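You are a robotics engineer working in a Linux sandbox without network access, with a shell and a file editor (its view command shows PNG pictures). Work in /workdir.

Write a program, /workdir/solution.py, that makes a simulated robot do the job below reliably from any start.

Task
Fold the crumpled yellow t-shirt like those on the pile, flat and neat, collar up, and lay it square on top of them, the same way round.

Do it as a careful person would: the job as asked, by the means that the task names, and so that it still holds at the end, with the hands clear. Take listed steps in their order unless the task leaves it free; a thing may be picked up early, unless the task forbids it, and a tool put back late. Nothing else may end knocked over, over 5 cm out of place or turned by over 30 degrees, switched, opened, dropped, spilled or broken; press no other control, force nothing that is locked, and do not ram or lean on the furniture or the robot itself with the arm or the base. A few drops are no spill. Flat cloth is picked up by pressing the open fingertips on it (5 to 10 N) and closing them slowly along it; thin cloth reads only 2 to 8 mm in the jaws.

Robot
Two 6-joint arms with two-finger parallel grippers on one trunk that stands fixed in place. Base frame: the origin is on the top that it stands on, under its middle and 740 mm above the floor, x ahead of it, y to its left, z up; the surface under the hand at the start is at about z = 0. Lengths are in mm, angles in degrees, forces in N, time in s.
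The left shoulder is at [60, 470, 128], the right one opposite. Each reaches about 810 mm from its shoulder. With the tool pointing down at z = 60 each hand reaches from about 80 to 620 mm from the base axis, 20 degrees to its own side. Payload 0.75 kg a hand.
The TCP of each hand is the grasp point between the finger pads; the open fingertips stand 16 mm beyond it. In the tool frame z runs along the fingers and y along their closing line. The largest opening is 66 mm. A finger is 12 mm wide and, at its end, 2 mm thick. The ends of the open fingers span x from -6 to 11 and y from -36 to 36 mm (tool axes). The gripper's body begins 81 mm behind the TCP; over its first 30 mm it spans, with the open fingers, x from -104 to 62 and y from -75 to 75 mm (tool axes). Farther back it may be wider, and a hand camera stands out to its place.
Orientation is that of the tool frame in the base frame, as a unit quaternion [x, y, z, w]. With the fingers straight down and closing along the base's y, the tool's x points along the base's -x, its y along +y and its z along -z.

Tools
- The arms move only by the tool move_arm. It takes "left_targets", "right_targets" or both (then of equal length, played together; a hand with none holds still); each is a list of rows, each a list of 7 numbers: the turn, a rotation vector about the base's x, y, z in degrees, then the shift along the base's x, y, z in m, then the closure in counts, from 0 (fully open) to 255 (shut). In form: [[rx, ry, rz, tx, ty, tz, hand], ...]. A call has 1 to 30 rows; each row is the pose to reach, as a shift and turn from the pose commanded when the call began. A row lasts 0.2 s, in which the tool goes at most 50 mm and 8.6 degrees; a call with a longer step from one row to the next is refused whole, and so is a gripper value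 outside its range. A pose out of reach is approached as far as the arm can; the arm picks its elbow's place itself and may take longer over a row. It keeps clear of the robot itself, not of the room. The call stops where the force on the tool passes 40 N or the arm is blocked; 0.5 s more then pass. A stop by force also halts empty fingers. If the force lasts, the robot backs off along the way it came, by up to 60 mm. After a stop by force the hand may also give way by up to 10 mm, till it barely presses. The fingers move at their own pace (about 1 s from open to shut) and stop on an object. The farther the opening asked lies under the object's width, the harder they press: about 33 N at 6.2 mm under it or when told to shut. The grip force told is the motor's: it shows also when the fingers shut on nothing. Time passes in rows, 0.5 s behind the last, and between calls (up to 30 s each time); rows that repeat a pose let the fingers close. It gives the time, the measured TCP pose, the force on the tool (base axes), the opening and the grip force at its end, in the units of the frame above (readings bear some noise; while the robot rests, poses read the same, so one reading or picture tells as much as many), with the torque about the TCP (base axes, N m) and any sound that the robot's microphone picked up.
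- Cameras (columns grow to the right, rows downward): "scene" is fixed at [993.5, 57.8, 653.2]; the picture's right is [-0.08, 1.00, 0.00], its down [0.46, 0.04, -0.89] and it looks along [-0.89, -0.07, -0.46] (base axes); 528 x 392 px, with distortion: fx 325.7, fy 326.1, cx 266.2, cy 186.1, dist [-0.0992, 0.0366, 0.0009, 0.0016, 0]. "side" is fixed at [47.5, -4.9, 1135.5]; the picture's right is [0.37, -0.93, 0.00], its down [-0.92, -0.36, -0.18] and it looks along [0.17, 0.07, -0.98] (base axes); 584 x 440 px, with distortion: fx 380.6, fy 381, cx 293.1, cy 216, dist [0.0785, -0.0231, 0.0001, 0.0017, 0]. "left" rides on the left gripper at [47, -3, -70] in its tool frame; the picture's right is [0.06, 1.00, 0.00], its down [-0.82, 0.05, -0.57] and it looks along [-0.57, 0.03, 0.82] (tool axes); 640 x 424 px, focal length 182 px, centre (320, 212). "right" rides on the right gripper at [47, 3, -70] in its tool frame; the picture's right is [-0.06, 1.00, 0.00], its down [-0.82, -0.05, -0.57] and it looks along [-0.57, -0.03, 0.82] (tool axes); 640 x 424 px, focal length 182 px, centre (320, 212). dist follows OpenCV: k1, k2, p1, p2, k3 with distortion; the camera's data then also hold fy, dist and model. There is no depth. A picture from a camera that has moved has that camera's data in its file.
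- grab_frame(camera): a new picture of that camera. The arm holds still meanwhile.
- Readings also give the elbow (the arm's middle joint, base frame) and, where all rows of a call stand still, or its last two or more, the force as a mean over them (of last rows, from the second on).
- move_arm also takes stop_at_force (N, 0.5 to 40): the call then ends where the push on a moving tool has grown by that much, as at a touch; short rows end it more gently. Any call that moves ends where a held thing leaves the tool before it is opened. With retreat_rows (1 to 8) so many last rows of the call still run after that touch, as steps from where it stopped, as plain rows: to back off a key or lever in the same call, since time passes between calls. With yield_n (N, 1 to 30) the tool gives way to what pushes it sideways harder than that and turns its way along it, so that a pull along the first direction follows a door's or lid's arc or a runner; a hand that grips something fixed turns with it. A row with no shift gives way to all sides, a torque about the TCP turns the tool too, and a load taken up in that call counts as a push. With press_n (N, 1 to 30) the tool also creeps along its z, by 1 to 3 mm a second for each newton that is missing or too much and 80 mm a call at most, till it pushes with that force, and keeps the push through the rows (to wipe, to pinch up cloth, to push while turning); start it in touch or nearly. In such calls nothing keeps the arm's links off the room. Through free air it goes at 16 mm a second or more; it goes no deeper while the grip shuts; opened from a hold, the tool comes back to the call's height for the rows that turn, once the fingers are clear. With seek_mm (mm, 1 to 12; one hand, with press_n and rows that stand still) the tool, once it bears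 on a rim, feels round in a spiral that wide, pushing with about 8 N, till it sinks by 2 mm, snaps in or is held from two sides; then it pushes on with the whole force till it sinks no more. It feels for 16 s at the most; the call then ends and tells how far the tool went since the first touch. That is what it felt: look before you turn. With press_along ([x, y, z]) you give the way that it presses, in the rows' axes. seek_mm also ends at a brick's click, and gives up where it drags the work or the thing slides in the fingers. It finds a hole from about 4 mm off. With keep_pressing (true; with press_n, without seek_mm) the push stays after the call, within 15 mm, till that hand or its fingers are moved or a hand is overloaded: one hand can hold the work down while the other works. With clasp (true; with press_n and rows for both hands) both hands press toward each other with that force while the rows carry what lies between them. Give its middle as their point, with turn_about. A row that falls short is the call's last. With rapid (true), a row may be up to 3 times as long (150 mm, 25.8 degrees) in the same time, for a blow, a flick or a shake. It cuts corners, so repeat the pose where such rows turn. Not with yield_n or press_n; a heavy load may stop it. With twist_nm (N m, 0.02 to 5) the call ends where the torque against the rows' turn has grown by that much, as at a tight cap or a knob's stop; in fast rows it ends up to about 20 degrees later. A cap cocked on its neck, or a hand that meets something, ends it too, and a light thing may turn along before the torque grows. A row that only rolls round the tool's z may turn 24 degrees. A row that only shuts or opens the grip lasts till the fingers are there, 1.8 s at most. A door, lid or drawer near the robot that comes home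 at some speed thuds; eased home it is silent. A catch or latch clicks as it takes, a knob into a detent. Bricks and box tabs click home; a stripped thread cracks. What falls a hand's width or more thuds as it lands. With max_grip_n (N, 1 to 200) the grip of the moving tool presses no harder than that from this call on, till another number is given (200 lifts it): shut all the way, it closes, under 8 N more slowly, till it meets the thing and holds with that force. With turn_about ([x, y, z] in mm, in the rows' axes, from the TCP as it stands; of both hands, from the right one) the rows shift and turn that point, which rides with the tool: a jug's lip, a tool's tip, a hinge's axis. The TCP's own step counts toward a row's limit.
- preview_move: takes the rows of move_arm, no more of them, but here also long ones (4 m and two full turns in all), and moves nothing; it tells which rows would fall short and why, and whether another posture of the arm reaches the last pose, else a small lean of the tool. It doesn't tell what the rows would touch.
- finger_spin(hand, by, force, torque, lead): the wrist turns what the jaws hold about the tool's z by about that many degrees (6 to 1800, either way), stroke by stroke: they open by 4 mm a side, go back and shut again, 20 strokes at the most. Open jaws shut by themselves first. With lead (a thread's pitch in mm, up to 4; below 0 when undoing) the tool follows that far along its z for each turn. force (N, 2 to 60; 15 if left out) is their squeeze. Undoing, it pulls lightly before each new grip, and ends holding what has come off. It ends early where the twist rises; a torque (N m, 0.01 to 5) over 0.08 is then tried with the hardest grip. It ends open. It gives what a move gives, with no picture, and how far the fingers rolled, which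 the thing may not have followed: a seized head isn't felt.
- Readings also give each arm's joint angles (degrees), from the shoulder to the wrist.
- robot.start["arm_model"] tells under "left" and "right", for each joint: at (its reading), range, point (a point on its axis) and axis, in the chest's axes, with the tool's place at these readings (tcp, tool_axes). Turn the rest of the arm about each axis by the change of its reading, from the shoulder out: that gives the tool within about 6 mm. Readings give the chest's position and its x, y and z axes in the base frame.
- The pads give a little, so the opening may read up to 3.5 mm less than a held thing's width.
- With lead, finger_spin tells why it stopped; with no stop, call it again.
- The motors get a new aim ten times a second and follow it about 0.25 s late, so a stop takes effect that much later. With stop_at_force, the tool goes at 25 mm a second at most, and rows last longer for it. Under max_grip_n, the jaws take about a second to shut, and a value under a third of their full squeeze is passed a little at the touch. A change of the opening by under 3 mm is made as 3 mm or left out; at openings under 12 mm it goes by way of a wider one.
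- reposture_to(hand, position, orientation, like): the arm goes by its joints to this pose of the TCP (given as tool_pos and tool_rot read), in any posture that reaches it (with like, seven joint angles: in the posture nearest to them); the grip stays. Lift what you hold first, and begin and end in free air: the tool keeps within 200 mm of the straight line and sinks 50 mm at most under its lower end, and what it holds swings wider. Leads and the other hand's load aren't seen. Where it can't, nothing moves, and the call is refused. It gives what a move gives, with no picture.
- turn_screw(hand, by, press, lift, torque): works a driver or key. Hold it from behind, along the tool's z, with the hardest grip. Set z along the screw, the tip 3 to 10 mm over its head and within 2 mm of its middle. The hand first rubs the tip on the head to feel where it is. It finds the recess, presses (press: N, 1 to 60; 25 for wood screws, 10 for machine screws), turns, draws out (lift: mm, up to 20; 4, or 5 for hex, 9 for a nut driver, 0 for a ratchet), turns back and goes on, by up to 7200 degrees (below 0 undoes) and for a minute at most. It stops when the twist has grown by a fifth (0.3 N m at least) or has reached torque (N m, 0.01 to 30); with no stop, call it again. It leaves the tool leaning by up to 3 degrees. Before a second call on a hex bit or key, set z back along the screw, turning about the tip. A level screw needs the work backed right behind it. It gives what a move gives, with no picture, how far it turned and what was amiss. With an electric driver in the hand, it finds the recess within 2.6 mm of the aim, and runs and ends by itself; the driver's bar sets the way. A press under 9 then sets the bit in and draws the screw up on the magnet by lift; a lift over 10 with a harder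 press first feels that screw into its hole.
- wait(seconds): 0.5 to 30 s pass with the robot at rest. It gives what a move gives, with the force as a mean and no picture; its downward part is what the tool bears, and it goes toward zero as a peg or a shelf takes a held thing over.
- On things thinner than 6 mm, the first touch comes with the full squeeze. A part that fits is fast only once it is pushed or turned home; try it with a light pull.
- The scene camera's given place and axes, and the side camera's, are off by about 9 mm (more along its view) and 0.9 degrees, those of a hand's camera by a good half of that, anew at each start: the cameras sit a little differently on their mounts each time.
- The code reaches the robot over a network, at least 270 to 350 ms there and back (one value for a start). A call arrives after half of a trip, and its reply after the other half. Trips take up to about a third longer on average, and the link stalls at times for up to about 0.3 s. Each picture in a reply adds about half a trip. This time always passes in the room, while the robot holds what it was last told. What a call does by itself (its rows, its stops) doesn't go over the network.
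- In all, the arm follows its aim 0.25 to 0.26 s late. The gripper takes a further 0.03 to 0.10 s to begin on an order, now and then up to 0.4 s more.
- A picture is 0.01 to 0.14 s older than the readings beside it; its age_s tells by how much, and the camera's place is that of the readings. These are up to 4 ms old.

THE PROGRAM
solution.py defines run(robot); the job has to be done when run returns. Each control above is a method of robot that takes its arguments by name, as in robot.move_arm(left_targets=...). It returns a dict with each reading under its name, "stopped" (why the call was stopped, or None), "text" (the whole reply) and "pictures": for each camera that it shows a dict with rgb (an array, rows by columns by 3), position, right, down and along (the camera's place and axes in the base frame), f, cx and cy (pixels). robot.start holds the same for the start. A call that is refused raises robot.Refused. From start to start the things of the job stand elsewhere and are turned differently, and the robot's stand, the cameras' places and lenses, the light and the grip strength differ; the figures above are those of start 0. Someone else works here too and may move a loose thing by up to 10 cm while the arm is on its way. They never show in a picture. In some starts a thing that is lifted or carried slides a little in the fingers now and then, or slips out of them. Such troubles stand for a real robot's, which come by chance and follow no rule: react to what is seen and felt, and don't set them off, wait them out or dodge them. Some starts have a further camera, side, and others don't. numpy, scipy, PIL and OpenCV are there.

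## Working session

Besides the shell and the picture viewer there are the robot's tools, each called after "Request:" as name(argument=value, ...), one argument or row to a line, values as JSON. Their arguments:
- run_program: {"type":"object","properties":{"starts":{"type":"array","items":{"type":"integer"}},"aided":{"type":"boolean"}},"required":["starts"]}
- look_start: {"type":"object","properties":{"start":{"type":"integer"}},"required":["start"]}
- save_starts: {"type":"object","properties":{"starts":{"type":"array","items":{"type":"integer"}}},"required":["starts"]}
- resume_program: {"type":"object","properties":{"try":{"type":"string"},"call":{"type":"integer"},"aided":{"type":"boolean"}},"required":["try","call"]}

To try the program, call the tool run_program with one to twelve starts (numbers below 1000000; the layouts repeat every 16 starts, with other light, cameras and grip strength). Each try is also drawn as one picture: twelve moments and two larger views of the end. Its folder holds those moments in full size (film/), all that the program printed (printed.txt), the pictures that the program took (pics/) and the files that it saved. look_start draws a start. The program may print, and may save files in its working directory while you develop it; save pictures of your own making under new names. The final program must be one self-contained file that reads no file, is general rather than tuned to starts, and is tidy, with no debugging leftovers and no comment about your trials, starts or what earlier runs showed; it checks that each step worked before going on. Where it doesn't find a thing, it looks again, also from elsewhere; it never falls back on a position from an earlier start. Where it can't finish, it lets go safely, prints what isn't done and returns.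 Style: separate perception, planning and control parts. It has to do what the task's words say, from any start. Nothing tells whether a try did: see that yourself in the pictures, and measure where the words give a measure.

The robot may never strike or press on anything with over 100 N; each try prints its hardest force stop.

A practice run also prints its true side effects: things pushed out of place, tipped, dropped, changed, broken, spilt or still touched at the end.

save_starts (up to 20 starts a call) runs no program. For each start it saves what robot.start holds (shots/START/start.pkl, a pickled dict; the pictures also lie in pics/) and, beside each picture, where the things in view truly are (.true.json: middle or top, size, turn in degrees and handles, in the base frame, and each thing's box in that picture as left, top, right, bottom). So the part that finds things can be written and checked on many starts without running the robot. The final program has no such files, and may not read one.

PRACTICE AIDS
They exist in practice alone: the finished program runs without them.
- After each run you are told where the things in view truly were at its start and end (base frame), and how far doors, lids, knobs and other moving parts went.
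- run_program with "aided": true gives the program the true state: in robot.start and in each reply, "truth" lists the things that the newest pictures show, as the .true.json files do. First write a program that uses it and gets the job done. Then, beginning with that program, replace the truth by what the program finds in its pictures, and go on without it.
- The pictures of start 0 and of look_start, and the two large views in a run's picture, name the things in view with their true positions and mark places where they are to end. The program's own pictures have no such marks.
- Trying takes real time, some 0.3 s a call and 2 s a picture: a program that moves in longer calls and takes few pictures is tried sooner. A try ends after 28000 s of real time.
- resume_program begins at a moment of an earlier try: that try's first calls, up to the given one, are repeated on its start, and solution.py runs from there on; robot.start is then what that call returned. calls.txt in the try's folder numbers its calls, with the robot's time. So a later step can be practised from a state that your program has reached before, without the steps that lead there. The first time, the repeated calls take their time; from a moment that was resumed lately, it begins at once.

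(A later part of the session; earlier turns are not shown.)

```bash
cd /workdir; cat src/c_shape.py src/d_arm.py
```

```text
# ======================================================================================
# Perception: shirts
# ======================================================================================

# The shirt's pattern: u runs across from its middle line, v along from its hem.
HALF_WIDTH, SHIRT_LENGTH, COLLAR_PEAK = 156.0, 424.0, 50.0


def neckline(u):
    """How far the pattern's top edge lies beyond the collar's two peaks."""
    return np.where(np.abs(u) < COLLAR_PEAK, 12 * ((u / COLLAR_PEAK) ** 2 - 1), -0.55 * (np.abs(u) - COLLAR_PEAK))


class Spot:
    """A place on the cloth's edge, the heading into the cloth, and the share of a disc round it that is cloth."""

    def __init__(self, place, inward, share=0.5):
        self.place, self.inward, self.share = np.asarray(place, float), inward, share

    def inset(self, depth):
        return self.place + depth * unit(self.inward)


class Shirt:
    """A shirt's shape in a top view."""

    CORNER_RADIUS = 32

    def __init__(self, view, colour):
        self.view, self.colour, self.mask = view, colour, view.garment(colour)
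        if area(self.mask) < 8000:
            raise Setback(f"the {colour} shirt is not in view")
        self.points, self.border = GRID[self.mask], outline(self.mask)

    def corner_at(self, place):
        near = self.points[length(self.points - place) < self.CORNER_RADIUS]
        return Spot(place, heading(near.mean(axis=0) - place), len(near) / disc(self.CORNER_RADIUS).sum())

    def corners(self):
        """The tips of the outline."""
        kernel = disc(self.CORNER_RADIUS).astype(np.float32)
        share = sample(cv2.filter2D(self.mask.astype(np.float32), -1, kernel / kernel.sum()), self.border)
        tips = (share == ndimage.minimum_filter1d(share, 31, mode="wrap")) & (share < max(0.42, share.min() + 0.02))
        return [self.corner_at(place) for place in self.border[tips]]

    def corners_off_collar(self):
        """The tips without the collar's peaks, between which the outline dips as the neckline does."""
        corners, outside = self.corners(), distances(self.mask)
        peaks = [first for first, second in permutations(corners, 2)
                 if abs(length(first.place - second.place) - 2 * COLLAR_PEAK) < 14
                 and 4 < sample(outside, [(first.place + second.place) / 2])[0] < 16]
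        return [corner for corner in corners if corner not in peaks]

    def cut(self, frame, axis, where):
        local = frame.local(self.points)
        line = local[np.abs(local[:, 1 - axis] - where) <= 4, axis]
        if len(line) < 6:
            raise Setback("the shirt is not where it was laid")
        return np.percentile(line, [0.5, 99.5]) + (-1, 1)

    def sides(self, frame, v):
        """Least and greatest u of the cloth at a v."""
        return self.cut(frame, 0, v)

    def ends(self, frame, u):
        """Least and greatest v of the cloth at a u."""
        return self.cut(frame, 1, u)

    def bulge(self, frame, first, last):
        """How far the cloth's sides stray from straight lines over a stretch of v."""
        places = np.linspace(first, last, 20)
        sides = np.array([self.sides(frame, v) for v in places])
        return np.abs(sides - np.vander(places, 2) @ np.polyfit(places, sides, 1)).max()

    def squared(self, frame, first, last):
        """The frame set along the middle of the cloth's sides over a stretch of v, and on its near end."""
        places = np.linspace(first, last, 12)
        for _ in range(2):
            slope, offset = np.polyfit(places, [self.sides(frame, v).mean() for v in places], 1)
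            frame = Frame(frame.at(offset, 0), frame.axis + np.degrees(np.arctan(slope)))
        return Frame(frame.at(0, np.median([self.ends(frame, u)[0] for u in range(-45, 46, 15)])), frame.axis)

    def band(self):
        """The blue band at the foot of the print."""
        return largest(shrunk(self.view.blue & self.mask, 2))

    def collar_heading(self):
        """Heading from the print's blue band past its green mountain to the collar; None if they do not show."""
        band = self.band()
        if area(band) < 300:
            return None
        points, mountain = GRID[band], self.view.green & self.mask & grown(band, 40)
        across = np.linalg.eigh(np.cov(points.T))[1][:, 0]
        ahead = GRID[mountain if mountain.any() else self.mask].mean(axis=0) - points.mean(axis=0)
        return heading(across * np.sign(across @ ahead))

    def shows_print(self):
        return area(shrunk((self.view.red | self.view.blue | self.view.green) & shrunk(self.mask, 6), 2)) > 600

    def reach_of_red(self):
        """How far red cloth that lies under this shirt shows beyond it."""
        labels, _ = ndimage.label(shrunk(self.view.red & ~self.mask, 2))
        beside = np.isin(labels, labels[(labels > 0) & grown(self.mask, 10)])
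        return distances(self.mask)[beside].max(initial=0)

    def neck(self, frame, side=0):
        """Where the neckline fits the cloth's far end: midway between the collar's peaks, or the peak on one side."""
        border, places = frame.local(self.border), np.arange(-170.0, 171, 2)
        border = border[border[:, 1] > border[:, 1].max() - 110]
        far = np.array([border[np.abs(border[:, 0] - u) < 1.5, 1].max(initial=-999) for u in places])
        fits = []
        for middle in places[np.abs(places) < 50]:
            near = np.abs(places - middle - 54 * side) <= (44 if side else 72)
            u = places[near] - middle
            for slope in np.linspace(-0.3, 0.3, 21):
                rest = far[near] - neckline(u) - slope * (u - side * COLLAR_PEAK)
                level = np.median(rest)
                fits.append((np.minimum(np.abs(rest - level), 8).mean(), middle + side * COLLAR_PEAK, level))
        misfit, u, v = min(fits)
        if misfit > 3.4:
            raise Setback("the collar does not show at the shirt's far end")
        return np.array([u, v])

    def is_hem(self, first, second):
        """Whether the edge between two points, the first on the left, is straight and has a row of stitches."""
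        half = length(first - second) / 2
        frame = Frame((first + second) / 2, heading(first - second) - 90)
        across, depths = np.linspace(30 - half, half - 30, 40), np.arange(-30.0, 70)
        across = across[sample(grown(self.view.dark, 8).astype(np.float32), frame.at(across, 5)) < 0.5]
        cloth = sample(self.mask.astype(np.float32), frame.at(across[:, None], depths)) > 0.5
        if len(across) < 20 or cloth[:, 50:].mean() < 0.95 or cloth[:, :10].mean() > 0.05:
            return False
        edge = depths[np.argmax(cloth, axis=1)]
        smooth = np.polyval(np.polyfit(across, edge, 2), across)
        shades = sample(self.view.light, frame.at(across[:, None], smooth[:, None] + np.arange(4, 31)))
        shades = np.median(shades, axis=0)
        stitches = max(min(shades[:row - 2].max(), shades[row + 5:].max()) - shades[row] for row in range(5, 13))
        return np.percentile(np.abs(edge - smooth), 95) < 3.5 and stitches > 0.02

    def hem(self):
        """The two corners of the hem, or None."""
        pairs = [(first, second) for first, second in permutations(self.corners(), 2)
                 if 278 < length(first.place - second.place) < 335 and self.is_hem(first.place, second.place)]
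        return min(pairs, key=lambda pair: pair[0].share + pair[1].share, default=None)

    def far_corners(self, frame):
        local = frame.local(self.points)
        far = local[:, 1] > local[:, 1].max() - 110
        return [self.corner_at(self.points[far][np.argmax(local[far] @ (side, 1))]) for side in (-1, 1)]

    def near_hem(self, frame):
        """The near corners of a shirt draped from the frame's origin, if its print stands upright; or None."""
        collar = self.collar_heading()
        if collar is None or abs(wrap(collar - frame.axis)) > 30:
            return None
        return self.far_corners(Frame(frame.origin, frame.axis + 180))

    def rolled_hem(self, frame):
        """The far corners of a shirt draped from the frame's origin, if it ends straight and body-wide; or None."""
        if frame.local(self.points)[:, 1].max() < 265:
            return None
        sides = np.array([self.sides(frame, v) for v in (150, 200, 250)])
        if np.abs(np.ptp(sides, axis=1) - 2 * HALF_WIDTH + 12).max() > 36:
            return None
        ends = [self.ends(frame, sides.mean() + u)[1] for u in (-100, 0, 100)]
        return self.far_corners(frame) if min(ends) > 265 and np.ptp(ends) < 55 else None


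class Packet:
    """A folded shirt on the pile: its frame lies in its middle and points to its collar."""

    def __init__(self, shirt, top):
        self.shirt, self.top = shirt, top
        axis = shirt.collar_heading()
        if axis is None:
            raise Setback("the print does not show on top of the pile")
        frame = Frame(shirt.points.mean(axis=0), axis)
        reach = 0.3 * np.ptp(frame.local(shirt.points)[:, 1])
        frame = shirt.squared(frame, -reach, reach)
        low, high = np.percentile(frame.local(shirt.points), [0.2, 99.8], axis=0)
        self.frame, self.size = Frame(frame.at(*(low + high) / 2), frame.axis), high - low + CELL
        self.fill = area(shirt.mask) / np.prod(self.size)
        self.band_length = np.ptp(frame.local(GRID[shirt.band()])[:, 0])


def fitted_view(closeup, shirt):
    """The top view of a hand's camera, which is turned and raised until the shirt's edges lie where they were seen."""
    far, near = shirt.view, TopView(closeup, shirt.view.height)
    edge, fabric = far.fabric(shirt.colour), near.fabric(shirt.colour)
    edge = GRID[grown(edge, 2) & ~shrunk(edge, 2) & shrunk(far.seen, 8) & shrunk(near.seen & ~near.dark, 20)]
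    if area(fabric) < 8000 or len(edge) < 100:
        raise Setback(f"the hand's camera does not show the {shirt.colour} shirt")
    outside = cv2.GaussianBlur(distances(fabric) - distances(~fabric), (0, 0), 1)
    points, lens = np.c_[edge, np.zeros(len(edge))], closeup.position() - (0, 0, far.height)

    def misfit(guess):
        rays = Rotation.from_rotvec(guess[:3], degrees=True).inv().apply(points - lens - (0, 0, guess[3]))
        return np.r_[sample(outside, lens - rays * lens[2] / rays[:, 2:]), guess]

    fit = least_squares(misfit, np.zeros(4), x_scale=(1, 1, 1, 10))
    fit = least_squares(misfit, fit.x, x_scale=(1, 1, 1, 10), loss="soft_l1", f_scale=2)
    if np.median(np.abs(fit.fun)) > 4:
        raise Setback(f"the two pictures of the {shirt.colour} shirt do not agree")
    closeup.correction[[0, 1, 2, 5]] = fit.x
    return TopView(closeup, far.height)


def open_fingertips(rgb):
    """Pixels of the left and the right fingertip in a hand's picture of the yellow shirt."""
    rgb = cv2.GaussianBlur(rgb.astype(np.float32), (0, 0), 1)
    most, least = rgb.max(axis=2), rgb.min(axis=2)
    middle = rgb.shape[1] // 2
    cloth = np.percentile(most[160:215, middle - 40:middle + 40], 75)
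    grey = (most < 0.5 * cloth) & (most - least < 0.12 * cloth)
    tips = []
    for side in (-1, 1):
        finger = np.zeros_like(grey)
        finger[140:240, middle + side * 70 - 45:middle + side * 70 + 45] = True
        finger = grown(largest(shrunk(finger & grey, 4)), 4)
        if finger.sum() < 300:
            return None
        finger &= most < np.percentile(most[finger], 75) + 0.1 * cloth
        rows, columns = np.nonzero(grown(largest(shrunk(finger, 2)), 2))
        foremost = np.argsort(rows + side * columns)[:12]
        tips.append((columns[foremost].mean(), rows[foremost].mean()))
    return np.array(tips)


def band_edge(rgb, side):
    """How far from midway between the open fingertips, towards one side of the picture, the print's blue band begins.

    None if it does not show."""
    tips = open_fingertips(rgb)
    if tips is None:
        return None
    across, places = np.diff(tips, axis=0)[0] / (OPEN + 2), np.arange(-30, 32, 0.5)
    found = []
    for ahead in range(-2, 15):
        pixels = tips.mean(axis=0) + side * places[:, None] * across + ahead * across[::-1] * (-1, 1)
        red, _, blue = (ndimage.map_coordinates(colour, pixels.T[::-1], output=float, order=1)
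                        for colour in np.moveaxis(rgb, -1, 0))
        hue = ndimage.gaussian_filter1d((blue - red) / (blue + red + 1), 1.5)
        yellow, bluest = np.median(hue[:30]), np.max(hue * (blue > 0.3 * red.max()) - (blue <= 0.3 * red.max()))
        edge = np.argmax(hue > (yellow + bluest) / 2)
        if edge > 6 and bluest > yellow + 0.25 and blue[edge:edge + 10].min() > 0.25 * red.max():
            found.append((ahead, places[edge]))
    return np.polyfit(*np.transpose(found[:8]), 1)[1] if len(found) >= 5 else None


class Eyes:
    """Takes the pictures. A fixed camera is calibrated by its first one."""

    def __init__(self, robot):
        self.robot = robot
        self.fixed = [name for name in ("side", "scene") if name in robot.start["pictures"]]
        self.corrections = {}

    def photo(self, name):
        photo = Photo(self.robot.grab_frame(camera=name)["pictures"][name], name)
        if name in self.corrections:
            photo.correction = self.corrections[name]
        elif name in self.fixed:
            photo.calibrate()
            self.corrections[name] = photo.correction
        return photo

    def shirt(self, colour="yellow", height=4.0):
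        """A shirt that lies at a height, from the first camera that shows it."""
        for name in (*self.fixed, *HANDS):
            with suppress(Setback):
                return Shirt(TopView(self.photo(name), height), colour)
        raise Setback(f"no camera shows the {colour} shirt")
# ======================================================================================
# Planning: how the arms can stand
# ======================================================================================
# A hand's state is (x, y, z, yaw, lean x, lean y, opening): the place of its fingertips, the
# heading across which they close, and how far and which way they are swung out of the vertical.

PLACE, YAW, LEAN, OPENING = slice(0, 3), 3, slice(4, 6), 6
SHOULDER = {LEFT: np.array([60.0, 470, 128]), RIGHT: np.array([60.0, -470, 128])}
UPPER_ARM, FOREARM, WRIST_TO_TCP, WRIST_REACH = 306.0, 300.0, 200.0, 594.0
TIP, OPEN, POST_RADIUS = 16.0, 66.0, 18.0
# Balls (x, y, z, radius) that cover a gripper, in its tool frame.
HAND_BALLS = np.array([[0, 0, -12, 22], [0, 0, -55, 36], [0, 42, -100, 38], [0, -42, -100, 38],
                       [-70, 0, -102, 33], [30, 0, -95, 36], [0, 0, -150, 42], [0, 0, -200, 45.0]])
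BALL_RADII = np.r_[HAND_BALLS[:, 3], [38.0] * 6]
MARGIN = 20.0
LEAN_CHANGES = np.array([(x, y) for x in range(-90, 91, 5) for y in range(-90, 91, 5) if np.hypot(x, y) <= 90])


def bearing(hand, point):
    """Heading from a hand's shoulder to a point."""
    return heading(np.asarray(point)[:2] - SHOULDER[hand][:2])


def tip_offset(axes, opening):
    """From the TCP to the middle of the fingertips, at the height of their lowest edge."""
    offset = TIP * axes[..., 2] + 2.5 * axes[..., 0]
    offset[..., 2] -= 8.5 * np.abs(axes[..., 2, 0]) + opening / 2 * np.abs(axes[..., 2, 1])
    return offset


def attitude(axes, near):
    """Yaw, near a heading, and lean of a hand with these tool axes."""
    lean = heading([-axes[2, 2], length(axes[:2, 2])]) * unit(heading(axes[:, 2]))
    closing = Rotation.from_rotvec([-lean[1], lean[0], 0], degrees=True).apply(axes[:, 1])
    return near + wrap(heading(closing) - 90 - near), lean


def turned(hand, state, yaw=0.0, pitch=0.0, roll=0.0):
    """Yaw and lean of a hand that is turned from a state: about the vertical, about the level line across
    which it closes (the finger on its +y side goes up), and about its closing line (it tilts farther)."""
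    turn = Rotation.from_euler("ZXY", [state[YAW] + yaw, pitch, -roll], degrees=True)
    turn = turn * Rotation.from_euler("z", -state[YAW], degrees=True)
    return attitude((turn * Stances(hand, state).rotation[0]).as_matrix(), state[YAW])


class Stances:
    """Poses of one arm for a number of hand states."""

    def __init__(self, hand, states):
        self.states = states = np.atleast_2d(states)
        swing = Rotation.from_rotvec(np.c_[states[:, 5], -states[:, 4], np.zeros(len(states))], degrees=True)
        self.rotation = swing * Rotation.from_euler("ZY", np.c_[states[:, YAW], [180] * len(states)], degrees=True)
        axes = self.rotation.as_matrix()
        fingers = axes[..., 2]
        self.tcp = states[:, PLACE] - tip_offset(axes, states[:, OPENING])
        wrist = self.tcp - WRIST_TO_TCP * fingers - SHOULDER[hand]
        span, out = length(wrist), length(wrist[:, :2])
        stoop = np.arctan2(out, wrist[:, 2]) - np.arccos(
            np.clip((UPPER_ARM ** 2 + span ** 2 - FOREARM ** 2) / (2 * UPPER_ARM * span), -1, 1))
        ahead = wrist[:, :2] / out[:, None]
        elbow = UPPER_ARM * np.c_[ahead * np.sin(stoop)[:, None], np.cos(stoop)]
        forearm = (wrist - elbow) / FOREARM
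        under = np.c_[ahead * forearm[:, 2:], -(ahead * forearm[:, :2]).sum(1)]
        along, down, aside = ((fingers * axis).sum(1) for axis in (forearm, under, np.cross(forearm, under)))
        self.reachable = ((span <= WRIST_REACH) & (out > 90) & (ahead[:, 0] > -0.15) & (stoop < np.radians(78))
                          & (along > np.cos(np.radians(118))) & (down + 0.5 * np.abs(aside) > 0.08))
        gripper = self.tcp[:, None] + np.einsum("nij,bj->nbi", axes, HAND_BALLS[:, :3])
        self.balls = np.concatenate([gripper, SHOULDER[hand] + np.linspace(elbow, wrist, 6, False, axis=1)], axis=1)

    def clear(self, room):
        """Which of them keep off the table and the room, and in front of the camera post."""
        from_post = np.hypot(np.maximum(self.balls[..., 0], 0), self.balls[..., 1])
        return (((from_post - BALL_RADII).min(1) > POST_RADIUS + MARGIN)
                & ((room.distance(self.balls) - BALL_RADII).min(1) > MARGIN)
                & ((self.balls[:, 1:, 2] - BALL_RADII[1:]).min(1) > 6))


def gaps(first, second):
    """Least gap between two arms, for each pairing of their sets of balls."""
    distances = cdist(first.reshape(-1, 3), second.reshape(-1, 3)).reshape(*first.shape[:2], *second.shape[:2])
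    return (distances - BALL_RADII[:, None, None] - BALL_RADII).min(axis=(1, 3))


def cheapest(offers, resting, room):
    """Of the offered {hand: (states, costs)}, the cheapest that the arms can take together."""
    balls = {hand: Stances(hand, state).balls for hand, state in resting.items()}
    costs, states = {hand: np.zeros(1) for hand in resting}, {}
    for hand, (offered, cost) in offers.items():
        stances = Stances(hand, offered)
        good = np.nonzero(stances.reachable & stances.clear(room))[0]
        if not len(good):
            raise Setback(f"the {hand} hand cannot reach {np.round(offered[0, PLACE])}")
        good = good[np.argsort(cost[good])]
        balls[hand], costs[hand], states[hand] = stances.balls[good], cost[good], offered[good]
    for count in (1, 40, 200):
        total = costs[LEFT][:count, None] + costs[RIGHT][:count]
        total[gaps(balls[LEFT][:count], balls[RIGHT][:count]) < MARGIN] = np.inf
        if np.isfinite(total.min()):
            best = dict(zip(HANDS, np.unravel_index(np.argmin(total), total.shape)))
            return {hand: states[hand][best[hand]] for hand in offers}
    raise Setback("the hands would get in each other's way")


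def leaning(wanted, before, resting, room):
    """The wanted states, leaned as far as reach and clearance demand."""
    offers = {}
    for hand, state in wanted.items():
        states = np.tile(state, (len(LEAN_CHANGES), 1))
        states[:, LEAN] += LEAN_CHANGES
        offers[hand] = states, length(LEAN_CHANGES) ** 2 + 3 * length(states[:, LEAN] - before[hand][LEAN])
    return cheapest(offers, resting, room)


def pinch_offers(hand, point, closing, opening, strictness, tilt):
    """States in which both fingertips touch down at a point, near a closing heading and a tilt, with their costs."""
    ahead = bearing(hand, point)
    yaws, tilts = (grid.ravel() for grid in np.meshgrid(closing - 90 + np.arange(0, 360, 5), np.arange(-28, 53, 4)))
    yaws = ahead + wrap(yaws - ahead)
    states = np.c_[np.tile(point, (len(yaws), 1)), yaws, tilts[:, None] * unit(yaws).T, [opening] * len(yaws)]
    costs = strictness * wrap(yaws + 90 - closing, 180) ** 2 + (tilts - tilt) ** 2 + 0.12 * (yaws - ahead) ** 2
    within = np.abs(yaws - ahead) <= 120
    return states[within], costs[within]
```

```bash
cd /workdir; cat src/e_plan.py src/f_ctl.py
```

```text
# ======================================================================================
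# Planning: where to take the shirt and how to move it
# ======================================================================================

class Goal:
    """A waypoint of one hand's fingertips; what is left out stays as it is."""

    def __init__(self, place=(None,) * 3, yaw=None, lean=(None,) * 2, opening=None, rows=1):
        self.values = [*place, yaw, *lean, opening]
        self.rows = rows

    def after(self, state, trim):
        """The state at this waypoint; the trim is added to the place that it gives."""
        return np.array([old if new is None else new + extra
                         for old, new, extra in zip_longest(state, self.values, trim, fillvalue=0)], float)


# A pinch: how far inside the edge, how wide, how far under the surface it aims, the least thickness that
# it should catch, how much its direction matters, how much farther in it is tried the next time, and
# how far each hand is best tilted.
Pinch = namedtuple("Pinch", "inset opening depth least strictness creep tilts", defaults=[{LEFT: 0, RIGHT: 0}])
HEAP_PINCH = Pinch(inset=8, opening=30, depth=3, least=1.3, strictness=1.0, creep=10)
CORNER_PINCH = Pinch(inset=12, opening=34, depth=3, least=1.3, strictness=0.6, creep=10)
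PILE_PINCH = Pinch(inset=0, opening=44, depth=-3, least=2.0, strictness=0.3, creep=0)
HEM_PINCH = Pinch(inset=0, opening=34, depth=5, least=1.3, strictness=0.2, creep=6)
FOLD_PINCH = Pinch(inset=20, opening=44, depth=5, least=2.6, strictness=2.0, creep=0)
CREASE_PINCH = Pinch(inset=0, opening=66, depth=9, least=4.5, strictness=20.0, creep=0, tilts={LEFT: 42.5, RIGHT: 28})

# A drape: the hands end on the frame's origin, coming from so far along it, with so much cloth hanging.
Drape = namedtuple("Drape", "frame travel hang landing")
OPENING_DRAPE = Drape(Frame((495, 115), 180), travel=337, hang=338, landing=14)

PARK = {LEFT: (300, 540, 220), RIGHT: (300, -540, 220)}
LIFT = 15.0             # how high a hand rises right after a pinch
TUCK_LEAN = 25.0        # how far the hands lean as they lay a fold down
STRETCH = 18.0          # how much longer than the cloth a fold line is aimed, to keep it taut
ROLL_IN = 8.0           # how far the first fold draws inward while the second is made
FLARE = 16.0            # how much the strip widens as it is doubled
STRIP_THICKNESS, PACKET_THICKNESS = 4.5, 20.0
BAND_TO_CREASE = 31.0   # from the print's blue band to where the strip is doubled
FIRST_TOUCH = 13.0      # how far short of the crease the hands first come down
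FLAP_HOLD = 53.0        # how far inside the strip's edges the hands take it
LEAST_SPAN = 56.0       # how close they can stand then
TAUT = 3.0              # how far each pulls the crease outward
# Routes of the crease over the pile: way to go, height, and the hands' pitch and roll. The doubled strip
# hangs before the pile, comes down on it from the collar's end on, and has its ridge brushed down.
HANGING = [(255, 228, 35, 7)]
LANDING = [[(252, 195, 30, 7)], [(212, 180, 22, 7)], [(135, 117, 8, 3)], [(57, 54, -5, 0)],
           [(42, 42, -8, 0), (23, 20, -10, 0)]]
PEELING = [(50, 64, -5, 0), (125, 145, 8, 3), (185, 228, 28, 7), *HANGING]
BRUSHING = [(10, 23, -12, 0), (-11, 26, -15, 0), (-11, 80, -15, 0), (130, 130, 0, 0)]


def flat_drape(pile):
    """The drape that lays the shirt out for folding: beside the pile, its collar away from the robot."""
    hem = np.array([106, np.clip(pile.shirt.points[:, 1].max() + HALF_WIDTH + 50, 20, 110)])
    return Drape(Frame(hem, heading((527, 135) - hem)), travel=432, hang=410, landing=8)


def lookout_path(hand, place):
    """To where a hand's camera looks past its fingers at a place: the right from above it, the left from afar."""
    yaw, lean, back = (0, -15, -15) if hand == RIGHT else (bearing(hand, place), 20, 220)
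    return [Goal((*place - back * unit(yaw), 340), yaw, lean * unit(yaw), OPEN)]


def corners_to_hang_by(shirt, turn_over):
    """Sharp corners on the left come first; those on the right turn the shirt over."""
    if turn_over:
        return sorted(shirt.corners(), key=lambda corner: corner.place[1])
    return sorted(shirt.corners(), key=lambda corner: corner.share + 0.0012 * length(corner.place - SHOULDER[LEFT][:2]))


def spot_to_unstack_by(shirt, pile):
    """A place well inside both the shirt and the pile, near the collar; None if the shirt does not lie on the pile."""
    points = GRID[shrunk(shirt.mask & pile.shirt.mask, 30)]
    return Spot(points[np.argmin(length(points - pile.frame.at(0, 55)))], pile.frame.axis) if len(points) else None


def corners_to_open_by(shirt, hold):
    """The corners far from where the shirt hung. That on the collar's side comes first, for it is the other sleeve."""
    collar = shirt.collar_heading()
    pull = np.zeros(2) if collar is None else 0.6 * unit(collar)
    corners = [corner for corner in shirt.corners() if length(corner.place - hold) > 400]
    return sorted(corners, key=lambda corner: -length(corner.place - hold) - corner.place @ pull)


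def corners_to_change_to(shirt, holds):
    """(hand, corner) for the corners that hung low; sharp ones far from the other hand's hold come first."""
    merits = {}
    for corner in shirt.corners_off_collar():
        depth = OPENING_DRAPE.frame.local(corner.place)[1]
        for hand, other in permutations(HANDS) if depth > 130 else ():
            merits[hand, corner] = length(corner.place - holds[other]) + 0.3 * depth - 500 * corner.share
    return sorted(merits, key=merits.get, reverse=True)


def hem_spots(hem):
    """Where each hand takes the hem."""
    left, right = sorted(hem, key=lambda corner: -corner.place[1])
    inward = heading(left.place - right.place) - 90
    inward += 180 * (unit(inward) @ (unit(left.inward) + unit(right.inward)) < 0)
    return {LEFT: Spot(left.inset(16), inward), RIGHT: Spot(right.inset(16), inward)}


def hanging_paths(start):
    """The left hand lets the shirt hang free, then lays it in a line across the table."""
    top = np.array([370, -10, 570])
    rise = [Goal(start + (0, 0, 20)), Goal((*(0.6 * start + 0.4 * top)[:2], 280), bearing(LEFT, start), (0, 0)),
            Goal(top, bearing(LEFT, top))]
    return rise, [Goal((370, -15, 510)), Goal((350, 260, 280), -45), Goal((335, 480, 80)), Goal((330, 540, 25))]


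def draping_paths(drape, states, span, yaws=None):
    """Both hands raise the cloth between them, then lower it while they move away from where it lands."""
    frame, top = drape.frame, drape.hang + 55
    left, right = states[LEFT][:2], states[RIGHT][:2]
    turn = wrap(frame.axis + 90 - heading(left - right), 180)
    halfway = Frame(((left + right) / 2 + frame.at(0, drape.travel)) / 2, frame.axis - turn / 2)
    descent = (1, drape.hang + 15), (0.8, 0.9 * drape.hang), (0.12, 60), (0, drape.landing)
    rise, fall = {}, {}
    for hand in HANDS:
        u = frame.side(hand) * span / 2
        yaw = yaws[hand] if yaws else 0.8 * bearing(hand, frame.at(u, drape.travel / 2))
        rise[hand] = [Goal((*halfway.at(0.96 * u, 0), 0.68 * top), (yaw + states[hand][YAW]) / 2, (0, 0)),
                      Goal((*frame.at(u, drape.travel), top), yaw)]
        fall[hand] = [Goal((*frame.at(u, share * drape.travel), height)) for share, height in descent]
    return rise, fall


def flat_frame(shirt, bed):
    """The frame of a shirt that lies flat: from the middle of its hem to that of its collar."""
    frame = shirt.squared(bed, 30, 120)
    hem, neck = frame.at(shirt.sides(frame, 45).mean(), 0), bed.at(*shirt.neck(bed))
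    if length(neck - hem) < SHIRT_LENGTH - 50 or abs(np.ptp(shirt.sides(frame, 100)) - 2 * HALF_WIDTH) > 35:
        raise Setback("the shirt does not lie flat")
    return Frame(hem, heading(neck - hem))


def fold_line(shirt, frame, side, half_width, first):
    """For tucking one side under: the spots that the hands take, where they end, and the way to the middle."""
    far, near = np.sort(side * shirt.sides(frame, 45))
    neck = side * shirt.neck(frame, side)[0] - COLLAR_PEAK
    if first:
        at_hem, start = (near + far) / 2 + half_width + ROLL_IN / 2, 0
        at_shoulder = shoulder_end = neck + half_width + ROLL_IN
    else:
        at_hem, start = (near - HALF_WIDTH + far + 3 * half_width + ROLL_IN / 2) / 2, shirt.ends(frame, -50 * side)[0]
        full_width = np.min(side * shirt.sides(frame, 340)) + 2 * half_width + ROLL_IN
        at_shoulder = neck + half_width + np.clip((full_width - neck - half_width) / 2, 0, 7)
        shoulder_end = max(at_shoulder, full_width)
    hem = frame.at(side * at_hem, shirt.ends(frame, side * at_hem)[0])
    shoulder = frame.at(side * at_shoulder, shirt.ends(frame, side * at_shoulder)[1])
    along = frame.at(side * shoulder_end, SHIRT_LENGTH) - frame.at(side * at_hem, 0)
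    line = Frame(frame.at(side * at_hem, start), heading(along))
    reach = SHIRT_LENGTH + neckline(half_width + ROLL_IN * first) + STRETCH
    spots = {RIGHT: Spot(hem, line.axis), LEFT: Spot(shoulder, line.axis + 180)}
    ends = {RIGHT: line.at(0, FOLD_PINCH.inset), LEFT: line.at(0, reach - FOLD_PINCH.inset)}
    return spots, ends, -side * line.basis[0]


def tucking_paths(ends, inward, states):
    """The fold line is lifted until the flap hangs, then brought back low, so that the flap is left underneath."""
    lift, lay = {}, {}
    for hand, end in ends.items():
        lift[hand] = [Goal((*end + inset * inward, height)) for inset, height in ((25, 55), (100, 125), (185, 165))]
        lay[hand] = [Goal((*end + inset * inward, height), lean=states[hand][LEAN] + share * TUCK_LEAN * inward)
                     for inset, height, share in ((190, 118, 0), (135, 108, 0), (95, 44, 0.5), (36, 38, 1), (0, 8, 1))]
    return lift, lay


def strip_flaws(shirt, frame, pile):
    """What may be amiss once both sides are tucked under, each as a share of what is allowed."""
    neck = shirt.neck(frame)
    at_hem, at_shoulders = (np.ptp(shirt.sides(frame, v)) + FLARE - pile.size[0] for v in (40, neck[1] - 80))
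    return {"the strip is not as wide as it should be": max(abs(at_hem + 1) / 16, abs(at_shoulders) / 15),
            "the strip's sides are not straight": shirt.bulge(frame, 25, neck[1] - 50) / 10,
            "the collar is not in the strip's middle": abs(neck[0] - 1) / 14}


def crease_spots(shirt, frame, pile):
    """Where the hands take the strip: far enough in to hold its flaps, and a pile's length from the collar."""
    v = shirt.neck(frame)[1] - pile.size[1] - 9
    sides = shirt.sides(frame, v)
    half = max(np.ptp(sides) / 2 - FLAP_HOLD, LEAST_SPAN / 2)
    return {hand: Spot(frame.at(sides.mean() + SIDE[hand] * half, v), frame.axis - 90 * SIDE[hand]) for hand in HANDS}


def pressing_path(aim, floor, outward):
    """A hand that rests on the strip lifts clear, comes down at the aim and smooths the cloth outward as it presses."""
    return [Goal((None, None, floor + 32), rows=2), Goal(), Goal((*aim, None)), Goal(),
            Goal((None, None, floor + 2), rows=2), Goal((*aim + TAUT * outward, floor - CREASE_PINCH.depth)), Goal()]


def catch_flaws(widths):
    """What may be amiss with the thickness that each hand has caught of the strip, as a share of what is allowed."""
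    return {f"the {hand} hand did not catch the strip with its flap": abs(width - 6.4) / 1.9
            for hand, width in widths.items()}


def carrying_paths(route, bed, top, grip, axis):
    """Paths of the strip's crease, taken in the grip's states from a strip along the axis, to the bed's origin.

    The hands keep their attitudes towards each other, pull the crease taut and come more nearly abreast."""
    held = Frame((grip[LEFT][:2] + grip[RIGHT][:2]) / 2, axis)
    paths = {}
    for hand, state in grip.items():
        u, v = held.local(state[:2]) * (1, 0.4) + (TAUT * SIDE[hand], 0)
        paths[hand] = [Goal((*bed.at(u, v + to_go), top + state[2] - LIFT + height),
                            *turned(hand, state, wrap(bed.axis - axis), SIDE[hand] * pitch, roll))
                       for to_go, height, pitch, roll in route]
    return paths


def better_bed(bed, shirt, pile):
    """The bed turned and shifted so that the shirt's collar end will come down on the pile's.

    None if it has, or if that end of the pile is out of view."""
    if not shirt.view.shows(grown(pile.shirt.mask, 12) & (pile.frame.local(GRID)[..., 1] > 40)):
        return None
    aside = np.mean([shirt.sides(pile.frame, v) for v in (45, 55, 65)])
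    beyond = np.median([shirt.ends(pile.frame, aside + u)[1] for u in range(-40, 41, 10)]) - pile.size[1] / 2
    if abs(aside) < 9 and abs(beyond) < 11:
        return None
    turn = np.clip(heading([pile.size[1], aside]), -9, 9)
    return Frame(bed.at(0, -0.8 * np.clip(beyond, -18, 18)), bed.axis - 0.8 * turn)


def first_bed(pile):
    """Where the crease is first aimed: at the pile's near edge, but for the way that the strip settles."""
    return Frame(pile.frame.at(3, 6 - pile.size[1] / 2), pile.frame.axis + 1.5)


def packet_flaws(packet, pile):
    """What may be amiss with the folded shirt on the pile, each as a share of what is allowed."""
    shirt, frame, end = packet.shirt, packet.frame, packet.size[1] / 2
    neck = shirt.neck(frame)
    sides = np.abs([shirt.sides(pile.frame, v) for v in (-70, 0, 65)]) - pile.size[0] / 2
    ends = np.abs(np.percentile(pile.frame.local(shirt.points)[:, 1], [0.2, 99.8])) - pile.size[1] / 2
    return {"the shirt is not the pile's size": np.abs(packet.size - pile.size - 9).max() / 18,
            "the shirt's edges are off the pile's": np.abs(np.r_[sides.ravel(), ends] - 1).max() / 19,
            "the pile shows beside the shirt": shirt.reach_of_red() / 24,
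            "the shirt lies askew": abs(wrap(frame.axis - pile.frame.axis)) / 7.5,
            "the shirt is not square": (pile.fill - packet.fill) / 0.08,
            "the shirt is not smooth": (pile.band_length - packet.band_length) / 9,
            "a part of the shirt sticks out": max(shirt.bulge(frame, 25 - end, end - 40), end - neck[1]) / 10,
            "the collar is not in the middle": abs(neck[0]) / 17}


def fetching_paths(places):
    """Whatever hangs from the hands is carried high to the middle of the table and laid down there in a line."""
    middle = np.mean(list(places.values()), axis=0)[:2]
    return {hand: [Goal((None, None, max(place[2], 460))), Goal((*place[:2] - middle + (200, 80), 420)),
                   Goal((*place[:2] - middle + (470, 80), 25))] for hand, place in places.items()}


def lowering_paths(places, room):
    """What is held low over the bare table is lowered where it is; anything else is fetched to the middle."""
    if all(place[2] < 200 and room.distance(np.array([[*place[:2], 0]]))[0] > 40 for place in places.values()):
        return {hand: [Goal((None, None, min(place[2], 25)))] for hand, place in places.items()}
    return fetching_paths(places)


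# ======================================================================================
# Control: the hands
# ======================================================================================

ROW_SHIFT, ROW_TURN, MAX_ROWS = 49.0, 8.4, 30
DENT = 8.0              # how far under the top of folded cloth a fingertip that rests on it is read


def rows_along(route, pace, least):
    """Evenly timed rows along a route of {hand: state}, none longer than the pace allows."""
    states = {hand: np.array([stop[hand] for stop in route]) for hand in route[0]}
    effort = np.zeros(len(route) - 1)
    for hand in states:
        stances = Stances(hand, states[hand])
        turns = np.degrees((stances.rotation[1:] * stances.rotation[:-1].inv()).magnitude())
        effort = np.max([effort, length(np.diff(stances.tcp, axis=0)) / ROW_SHIFT, turns / ROW_TURN], axis=0)
    effort = np.r_[0, np.cumsum(effort / pace + 1e-6)]
    count = max(least, int(np.ceil(1.02 * effort[-1])))
    return [{hand: np.array([np.interp(done, effort, column) for column in states[hand].T]) for hand in states}
            for done in np.linspace(0, effort[-1], count + 1)[1:]]


class Hands:
    """Moves the two hands along fingertip paths.

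    It keeps each hand's wanted state and its commanded one, which leans as far as the arm needs."""

    def __init__(self, robot):
        self.robot, self.reply = robot, robot.start
        self.room = self.pinch_room = Room()
        self.wanted, self.state = {}, {}
        for hand in HANDS:
            self.adopt_reading(hand, 0.0 if self.reply[f"{hand}_finger_force"] > 5 else min(OPEN, self.width(hand)))

    def width(self, hand):
        return self.reply[f"{hand}_gripper_width"]

    def holds(self, hand):
        return self.state[hand][OPENING] == 0 and self.width(hand) > 0.7

    def place(self, hand):
        """Where the fingertips were told to be."""
        return self.state[hand][PLACE].copy()

    def span(self):
        return length(self.place(LEFT)[:2] - self.place(RIGHT)[:2])

    def pose(self, hand):
        """The TCP's place and the tool's axes, as read."""
        return np.array(self.reply[f"{hand}_tool_pos"]), Rotation.from_quat(self.reply[f"{hand}_tool_rot"]).as_matrix()

    def lag(self, hand):
        """How far the hand stands off its command."""
        return self.pose(hand)[0] - Stances(hand, self.state[hand]).tcp[0]

    def others(self, hands):
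        return {hand: self.state[hand] for hand in HANDS if hand not in hands}

    def adopt_reading(self, hand, opening):
        position, axes = self.pose(hand)
        yaw, lean = attitude(axes, bearing(hand, position))
        self.wanted[hand] = self.state[hand] = np.r_[position + tip_offset(axes, opening), yaw, lean, opening]

    def move(self, paths, pace=1.0, trimmed=False, rigid=False):
        """Plays {hand: [Goal, ...]} together; raises Setback if a hand is stopped or falls short.

        A trimmed move aims off by as much as the hands now stand off their commands.
        A rigid one, for small moves about a stance that has been checked, does not lean."""
        trims = {hand: trimmed * np.clip(-self.lag(hand), -15, 15) for hand in paths}
        rows, wanted = self.plan(paths, pace, trims, rigid)
        for first in range(0, len(rows), MAX_ROWS):
            self.play(rows[first:first + MAX_ROWS], rapid=pace > 1)
        self.wanted.update(wanted)

    def carry(self, paths, pace=1.0, trimmed=False):
        """A move at whose end its hands must still hold the shirt."""
        self.move(paths, pace, trimmed)
        for hand in paths:
            if not self.holds(hand):
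                raise Setback(f"the shirt slipped from the {hand} hand")

    def plan(self, paths, pace, trims, rigid):
        """Rows of {hand: state}, and the states wanted at the end."""
        wanted, now = ({hand: states[hand] for hand in paths} for states in (self.wanted, self.state))
        rows = []
        for goals in zip_longest(*paths.values(), fillvalue=Goal()):
            ends = {hand: goal.after(wanted[hand], trims[hand]) for hand, goal in zip(paths, goals)}
            parts = 1 + int(max(length(ends[hand][PLACE] - wanted[hand][PLACE]) for hand in paths) / 60)
            route = [now]
            for share in np.arange(1, parts + 1) / parts:
                between = {hand: wanted[hand] + share * (ends[hand] - wanted[hand]) for hand in paths}
                route.append(between if rigid else leaning(between, route[-1], self.others(paths), self.room))
            rows += rows_along(route, pace, max(goal.rows for goal in goals))
            wanted, now = ends, route[-1]
        return rows, wanted

    def play(self, rows, rapid):
        arguments = {"rapid": True} if rapid else {}
        for hand in rows[0]:
            start, stances = Stances(hand, self.state[hand]), Stances(hand, [row[hand] for row in rows])
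            arguments[f"{hand}_targets"] = np.c_[
                (stances.rotation * start.rotation[0].inv()).as_rotvec(degrees=True), (stances.tcp - start.tcp) / 1000,
                np.clip(255 * (1 - stances.states[:, OPENING] / OPEN), 0, 255)].tolist()
        try:
            self.reply = self.robot.move_arm(**arguments)
        except self.robot.Refused as refusal:
            raise Setback(f"a move was refused: {refusal}")
        self.state.update(rows[-1])
        self.wanted.update(rows[-1])
        astray = [hand for hand in rows[0] if length(self.lag(hand)) > 45]
        if self.reply["stopped"] or astray:
            for hand in rows[0]:
                self.adopt_reading(hand, self.state[hand][OPENING])
            raise Setback(self.reply["stopped"] or f"the {astray[0]} hand fell short")

    def feel_height(self, hand, place):
        """The height of what lies at a place: a hand is lowered in short steps until that bears it."""
        self.move({hand: [Goal((*place, 200), bearing(hand, place), (0, 0), 20), Goal((*place, 140))]}, pace=1.5)
        pushes = []
        for height in range(134, 0, -6):
            self.move({hand: [Goal((*place, height))]}, rigid=True)
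            pushes.append(self.reply[f"{hand}_wrist_force"][2])
            if pushes[-1] > np.median(pushes) + 6:
                break
        height += self.lag(hand)[2] + DENT
        self.move({hand: [Goal((*place, 150))]}, pace=1.5)
        self.park([hand])
        return height

    def pinch_states(self, spots, pinch, floor=0.0):
        return cheapest({hand: pinch_offers(hand, np.r_[spot.inset(pinch.inset), floor + 10], spot.inward + 90,
                                            pinch.opening, pinch.strictness, pinch.tilts[hand])
                         for hand, spot in spots.items()}, self.others(spots), self.pinch_room)

    def reaches(self, hand, spot, pinch):
        try:
            return bool(self.pinch_states({hand: spot}, pinch))
        except Setback:
            return False

    def approach(self, states, floor):
        """Brings the fingertips down to just above their places."""
        self.move({hand: [Goal((None, None, max(self.place(hand)[2], floor + 85))),
                          Goal((*state[:2], floor + 85), state[YAW], state[LEAN], state[OPENING]),
                          Goal((None, None, floor + 22), rows=2)] for hand, state in states.items()}, pace=2)

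    def pinch(self, spots, pinch, floor=0.0):
        """Presses the open fingertips on the cloth and closes them; again, and firmer, where they catch too little."""
        for attempt in range(3):
            states = self.pinch_states(spots, pinch, floor)
            if attempt:
                self.move({hand: [Goal(opening=pinch.opening), Goal((*state[:2], floor + 26), state[YAW], state[LEAN])]
                           for hand, state in states.items()}, pace=2)
            else:
                self.approach(states, floor)
            aims = {hand: state[:2] - 0.8 * np.clip(self.lag(hand)[:2], -8, 8) for hand, state in states.items()}
            self.move({hand: [Goal((*aim, floor - pinch.depth), rows=2), Goal(), Goal(opening=0),
                              Goal((*aim, floor + LIFT))] for hand, aim in aims.items()}, rigid=True)
            spots = {hand: spot for hand, spot in spots.items()
                     if self.width(hand) <= pinch.least and not (attempt and self.holds(hand))}
            if not spots:
                return
            pinch = pinch._replace(inset=pinch.inset + pinch.creep, opening=min(OPEN, pinch.opening + 10),
                                   depth=pinch.depth + 4)
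        raise Setback("the fingers did not catch the cloth")

    def release(self, hands=HANDS, opening=34):
        self.move({hand: [Goal(opening=opening), Goal(self.place(hand) + (0, 0, 55))] for hand in hands})

    def park(self, hands=HANDS):
        """Raises the hands, opens them and takes them out of the cameras' way."""
        paths = {}
        for hand in hands:
            place, way = self.place(hand), PARK[hand] - self.place(hand)
            if length(way) > 1:
                paths[hand] = [Goal((*place[:2] + 0.15 * way[:2], max(place[2], 150))),
                               Goal(PARK[hand], 0, (0, 0), OPEN)]
        self.move(paths, pace=1.8)

    def put_down(self):
        """Lays down whatever the hands hold and clears the table of them, as far as they can be moved."""
        holding = {hand: self.place(hand) for hand in HANDS if self.holds(hand)}
        steps = [partial(self.move, {hand: [Goal(opening=34)]}) for hand, state in self.others(holding).items()
                 if state[OPENING] == 0]
        steps += [partial(self.park, [hand]) for hand in self.others(holding)]
        if holding:
            steps += [partial(self.move, lowering_paths(holding, self.pinch_room), 1.2), partial(self.release, holding)]
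        for step in [*steps, self.park]:
            with suppress(Setback):
                step()
```

```bash
cd /workdir; cat src/g_job.py
```

```text
# ======================================================================================
# Control: the job
# ======================================================================================

# Up to which share of what is allowed a flaw is accepted as the seconds pass, and which share the task itself allows.
SLACK_TIMES, SLACKS, TASK_SLACK = (550, 900, 1000), (1.0, 1.25, 5.0), 1.3
TIME_LIMIT, MOST_ATTEMPTS = 1300, 24


class Job:
    def __init__(self, robot):
        self.eyes, self.hands = Eyes(robot), Hands(robot)
        self.pile, self.face_down = None, False

    def carry_out(self):
        """Folds and stacks the shirt, anew if it comes out badly; returns what is amiss in the end."""
        self.hands.park()
        self.hands.room = Room(self.eyes.shirt().view)
        for _ in range(MOST_ATTEMPTS):
            try:
                return [flaw for flaw, share in self.fold_and_stack().items() if share > TASK_SLACK]
            except Setback as setback:
                trouble = str(setback)
                print(f"Setback: {trouble}")
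                self.hands.put_down()
            if self.hands.reply["t"] > TIME_LIMIT:
                break
        return ["the shirt is not folded and stacked", trouble]

    def check(self, flaws):
        worst = max(flaws, key=flaws.get)
        if flaws[worst] > np.interp(self.hands.reply["t"], SLACK_TIMES, SLACKS):
            raise Setback(worst)
        return flaws

    def fold_and_stack(self):
        if not self.pile:
            self.find_pile(self.hands.feel_height(RIGHT, self.eyes.shirt("red", 50.0).points.mean(axis=0)))
        shirt, frame = self.spread()
        for side in (-1, 1):
            shirt = self.tuck(shirt, frame, side, first=side < 0)
        frame = shirt.squared(frame, 40, 370)
        self.check(strip_flaws(shirt, frame, self.pile))
        self.find_pile(self.pile.top)
        self.stack(shirt, frame)
        return self.check(packet_flaws(self.packet("yellow", self.pile.top + PACKET_THICKNESS), self.pile))

    def close_look(self, hand, place, shirt):
        """The top view that a hand's camera gives of a place on a shirt."""
        self.hands.move({hand: lookout_path(hand, place)}, pace=1.5)
        closeup = self.eyes.photo(hand)
        self.hands.park([hand])
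        return fitted_view(closeup, shirt)

    def find_pile(self, top):
        self.pile = self.packet("red", top)
        self.hands.pinch_room = self.hands.room.with_pile(self.pile)

    def packet(self, colour, top):
        """The folded shirt on top of the pile; the right hand looks at it if it is not all in view."""
        shirt = self.eyes.shirt(colour, top - PACKET_THICKNESS / 2)
        if not shirt.view.shows(grown(shirt.mask, 4)):
            shirt = Shirt(self.close_look(RIGHT, shirt.points.mean(axis=0), shirt), colour)
        return Packet(shirt, top)

    def laid_shirt(self, frame, height):
        """The shirt that lies along a frame; the left hand looks at its collar's end if that is out of view."""
        shirt, collar = self.eyes.shirt(height=height), frame.at(0, SHIRT_LENGTH - 20)
        if shirt.view.seen[grown(shirt.mask, 4) & (length(GRID - collar) < 110)].all():
            return shirt
        shirt.view.fill_in(self.close_look(LEFT, collar, shirt))
        return Shirt(shirt.view, shirt.colour)

    def shirt_off_pile(self):
        """The shirt, taken down to the table if it lies on the pile."""
        for _ in range(3):
            shirt = self.eyes.shirt()
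            spot = spot_to_unstack_by(shirt, self.pile)
            if not spot:
                return shirt
            self.hands.pinch({RIGHT: spot}, PILE_PINCH, self.pile.top)
            self.hands.put_down()
        raise Setback("the shirt does not come off the pile")

    def shirt_in_hand(self, hands):
        """The shirt as these hands have laid it out, still holding it."""
        shirt = self.eyes.shirt()
        for hand in hands:
            if length(GRID[shirt.view.yellow] - self.hands.place(hand)[:2]).min() > 120:
                raise Setback(f"the shirt is not in the {hand} hand")
        return shirt

    def spread(self):
        """Brings the shirt flat and face up beside the pile; returns it with its frame."""
        drape, shirt = flat_drape(self.pile), self.shirt_off_pile()
        hem = None if self.face_down else shirt.hem()
        for tries_left in (2, 1, 0):
            self.drape_by_hem(hem or self.open_out(shirt), drape)
            shirt = self.laid_shirt(drape.frame, 4.0)
            self.face_down = not shirt.shows_print()
            try:
                if self.face_down:
                    raise Setback("the shirt lies face down")
                return shirt, flat_frame(shirt, drape.frame)
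            except Setback:
                if not tries_left:
                    raise
            hem = None if self.face_down else shirt.hem() or shirt.near_hem(drape.frame)

    def open_out(self, shirt):
        """Opens the shirt between the hands, changing corners until its hem shows; returns the hem's corners."""
        self.take_both_ends(shirt)
        for changes_left in (3, 2, 1, 0):
            self.drape(OPENING_DRAPE, min(self.hands.span() + 5, 480))
            shirt = self.shirt_in_hand(HANDS)
            hem = shirt.hem() or shirt.rolled_hem(OPENING_DRAPE.frame)
            if hem:
                self.hands.release()
                return hem
            changes = corners_to_change_to(shirt, {hand: self.hands.place(hand)[:2] for hand in HANDS})
            changes = [change for change in changes if self.hands.reaches(*change, CORNER_PINCH)]
            if not changes or not changes_left:
                raise Setback("the shirt's hem does not show")
            hand, corner = changes[0]
            self.hands.release([hand])
            self.hands.pinch({hand: corner}, CORNER_PINCH)

    def take_both_ends(self, shirt):
        """The left hand hangs the shirt and lays it in a line; the right one takes the end that hung lowest."""
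        hands, corners = self.hands, corners_to_hang_by(shirt, self.face_down)
        for _ in range(3):
            if not self.take_corner(LEFT, corners, HEAP_PINCH):
                if self.take_corner(RIGHT, corners, HEAP_PINCH):
                    hands.carry(fetching_paths({RIGHT: hands.place(RIGHT)}))
                raise Setback("the shirt lay out of the left hand's reach")
            rise, fall = hanging_paths(hands.place(LEFT))
            hands.carry({LEFT: rise}, pace=1.6)
            hands.carry({LEFT: fall}, pace=1.2)
            shirt, hold = self.shirt_in_hand([LEFT]), hands.place(LEFT)[:2]
            if self.take_corner(RIGHT, corners_to_open_by(shirt, hold), CORNER_PINCH):
                return
            corners = sorted(shirt.corners(), key=lambda corner: -length(corner.place - hold))
            hands.release([LEFT])
        raise Setback("the shirt does not hang out to its length")

    def take_corner(self, hand, corners, pinch):
        """Pinches the first of the corners that the hand reaches; False if there is none."""
        for corner in corners:
            if self.hands.reaches(hand, corner, pinch):
                self.hands.pinch({hand: corner}, pinch)
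                return True
        return False

    def drape(self, drape, span, yaws=None):
        rise, fall = draping_paths(drape, self.hands.wanted, span, yaws)
        self.hands.carry(rise, pace=1.4)
        self.hands.carry(fall)

    def drape_by_hem(self, hem, drape):
        spots = hem_spots(hem)
        self.hands.pinch(spots, HEM_PINCH)
        turn = wrap(drape.frame.axis + 90 - heading(spots[LEFT].place - spots[RIGHT].place))
        self.drape(drape, self.hands.span() - 10, {hand: self.hands.wanted[hand][YAW] + turn for hand in HANDS})
        self.hands.release()
        self.hands.park()

    def tuck(self, shirt, frame, side, first):
        """Tucks one side of the shirt under it; returns the shirt as it lies then."""
        spots, ends, inward = fold_line(shirt, frame, side, (self.pile.size[0] - FLARE) / 2, first)
        self.hands.pinch(spots, FOLD_PINCH)
        for paths in tucking_paths(ends, inward, self.hands.wanted):
            self.hands.carry(paths)
        self.hands.release(opening=26)
        self.hands.park()
        return self.laid_shirt(frame, 7.0)

    def shifts_to_crease(self):
        """How far along the strip each hand is from the crease, going by the print's band; None if that is not seen."""
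        edges = {hand: band_edge(self.eyes.photo(hand).data["rgb"], SIDE[hand]) for hand in HANDS}
        return None if None in edges.values() else {hand: edge - BAND_TO_CREASE for hand, edge in edges.items()}

    def touch_strip(self, shirt, frame):
        """Rests the open hands on the strip; returns the table's height under each, and its place less its drift."""
        hands, (across, along) = self.hands, frame.basis
        states = hands.pinch_states(crease_spots(shirt, frame, self.pile), CREASE_PINCH)
        hands.approach({hand: np.r_[state[:2] + (FIRST_TOUCH + 20) * along, state[2:]]
                        for hand, state in states.items()}, floor=20.0)
        hands.move({hand: [Goal((*state[:2] + FIRST_TOUCH * along, 22), state[YAW], state[LEAN]),
                           Goal((None, None, -4), rows=3), Goal()] for hand, state in states.items()}, rigid=True)
        floors = {hand: hands.place(hand)[2] + hands.lag(hand)[2] - STRIP_THICKNESS for hand in HANDS}
        return floors, {hand: hands.place(hand)[:2] - 0.5 * (hands.lag(hand)[:2] @ across) * across for hand in HANDS}

    def take_crease(self, shirt, frame):
        """Pinches the strip where it is to be doubled, each hand with the flap that lies under it."""
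        hands, (across, along) = self.hands, frame.basis
        floors, aims = self.touch_strip(shirt, frame)
        shifts = self.shifts_to_crease() or dict.fromkeys(HANDS, -FIRST_TOUCH)
        for _ in range(3):
            aims = {hand: aim + shifts[hand] * along for hand, aim in aims.items()}
            hands.move({hand: pressing_path(aims[hand], floors[hand], SIDE[hand] * across) for hand in HANDS},
                       rigid=True)
            shifts = self.shifts_to_crease()
            if not shifts or min(shifts.values()) > -11:
                break
        hands.move({hand: [Goal(opening=0), Goal((None, None, floors[hand] + LIFT))] for hand in HANDS}, rigid=True)
        self.check(catch_flaws({hand: hands.width(hand) for hand in HANDS}))

    def stack(self, shirt, frame):
        """Lays the strip doubled on the pile, and lays it again while it does not come down square."""
        hands, pile, bed = self.hands, self.pile, first_bed(self.pile)
        self.take_crease(shirt, frame)
        paths = partial(carrying_paths, top=pile.top, grip=dict(hands.wanted), axis=frame.axis)
        hands.carry({hand: [Goal(hands.place(hand) + (0, 0, 225)), *paths(HANGING, bed)[hand]] for hand in HANDS})
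        for tries_left in (2, 1, 0):
            for route in LANDING:
                hands.carry(paths(route, bed), trimmed=True)
            better = better_bed(bed, self.eyes.shirt(height=pile.top + PACKET_THICKNESS / 2), pile)
            if not better or not tries_left:
                break
            hands.carry(paths(PEELING, bed))
            bed = better
        hands.move({hand: [Goal(opening=30), *paths(BRUSHING, bed)[hand]] for hand in HANDS}, trimmed=True)
        hands.park()


def run(robot):
    job = Job(robot)
    try:
        faults = job.carry_out()
    except Exception as error:
        job.hands.put_down()
        faults = ["the shirt is not folded and stacked", str(error)]
    print("Not done: " + "; ".join(faults) if faults else "The shirt lies folded on the pile.")
```

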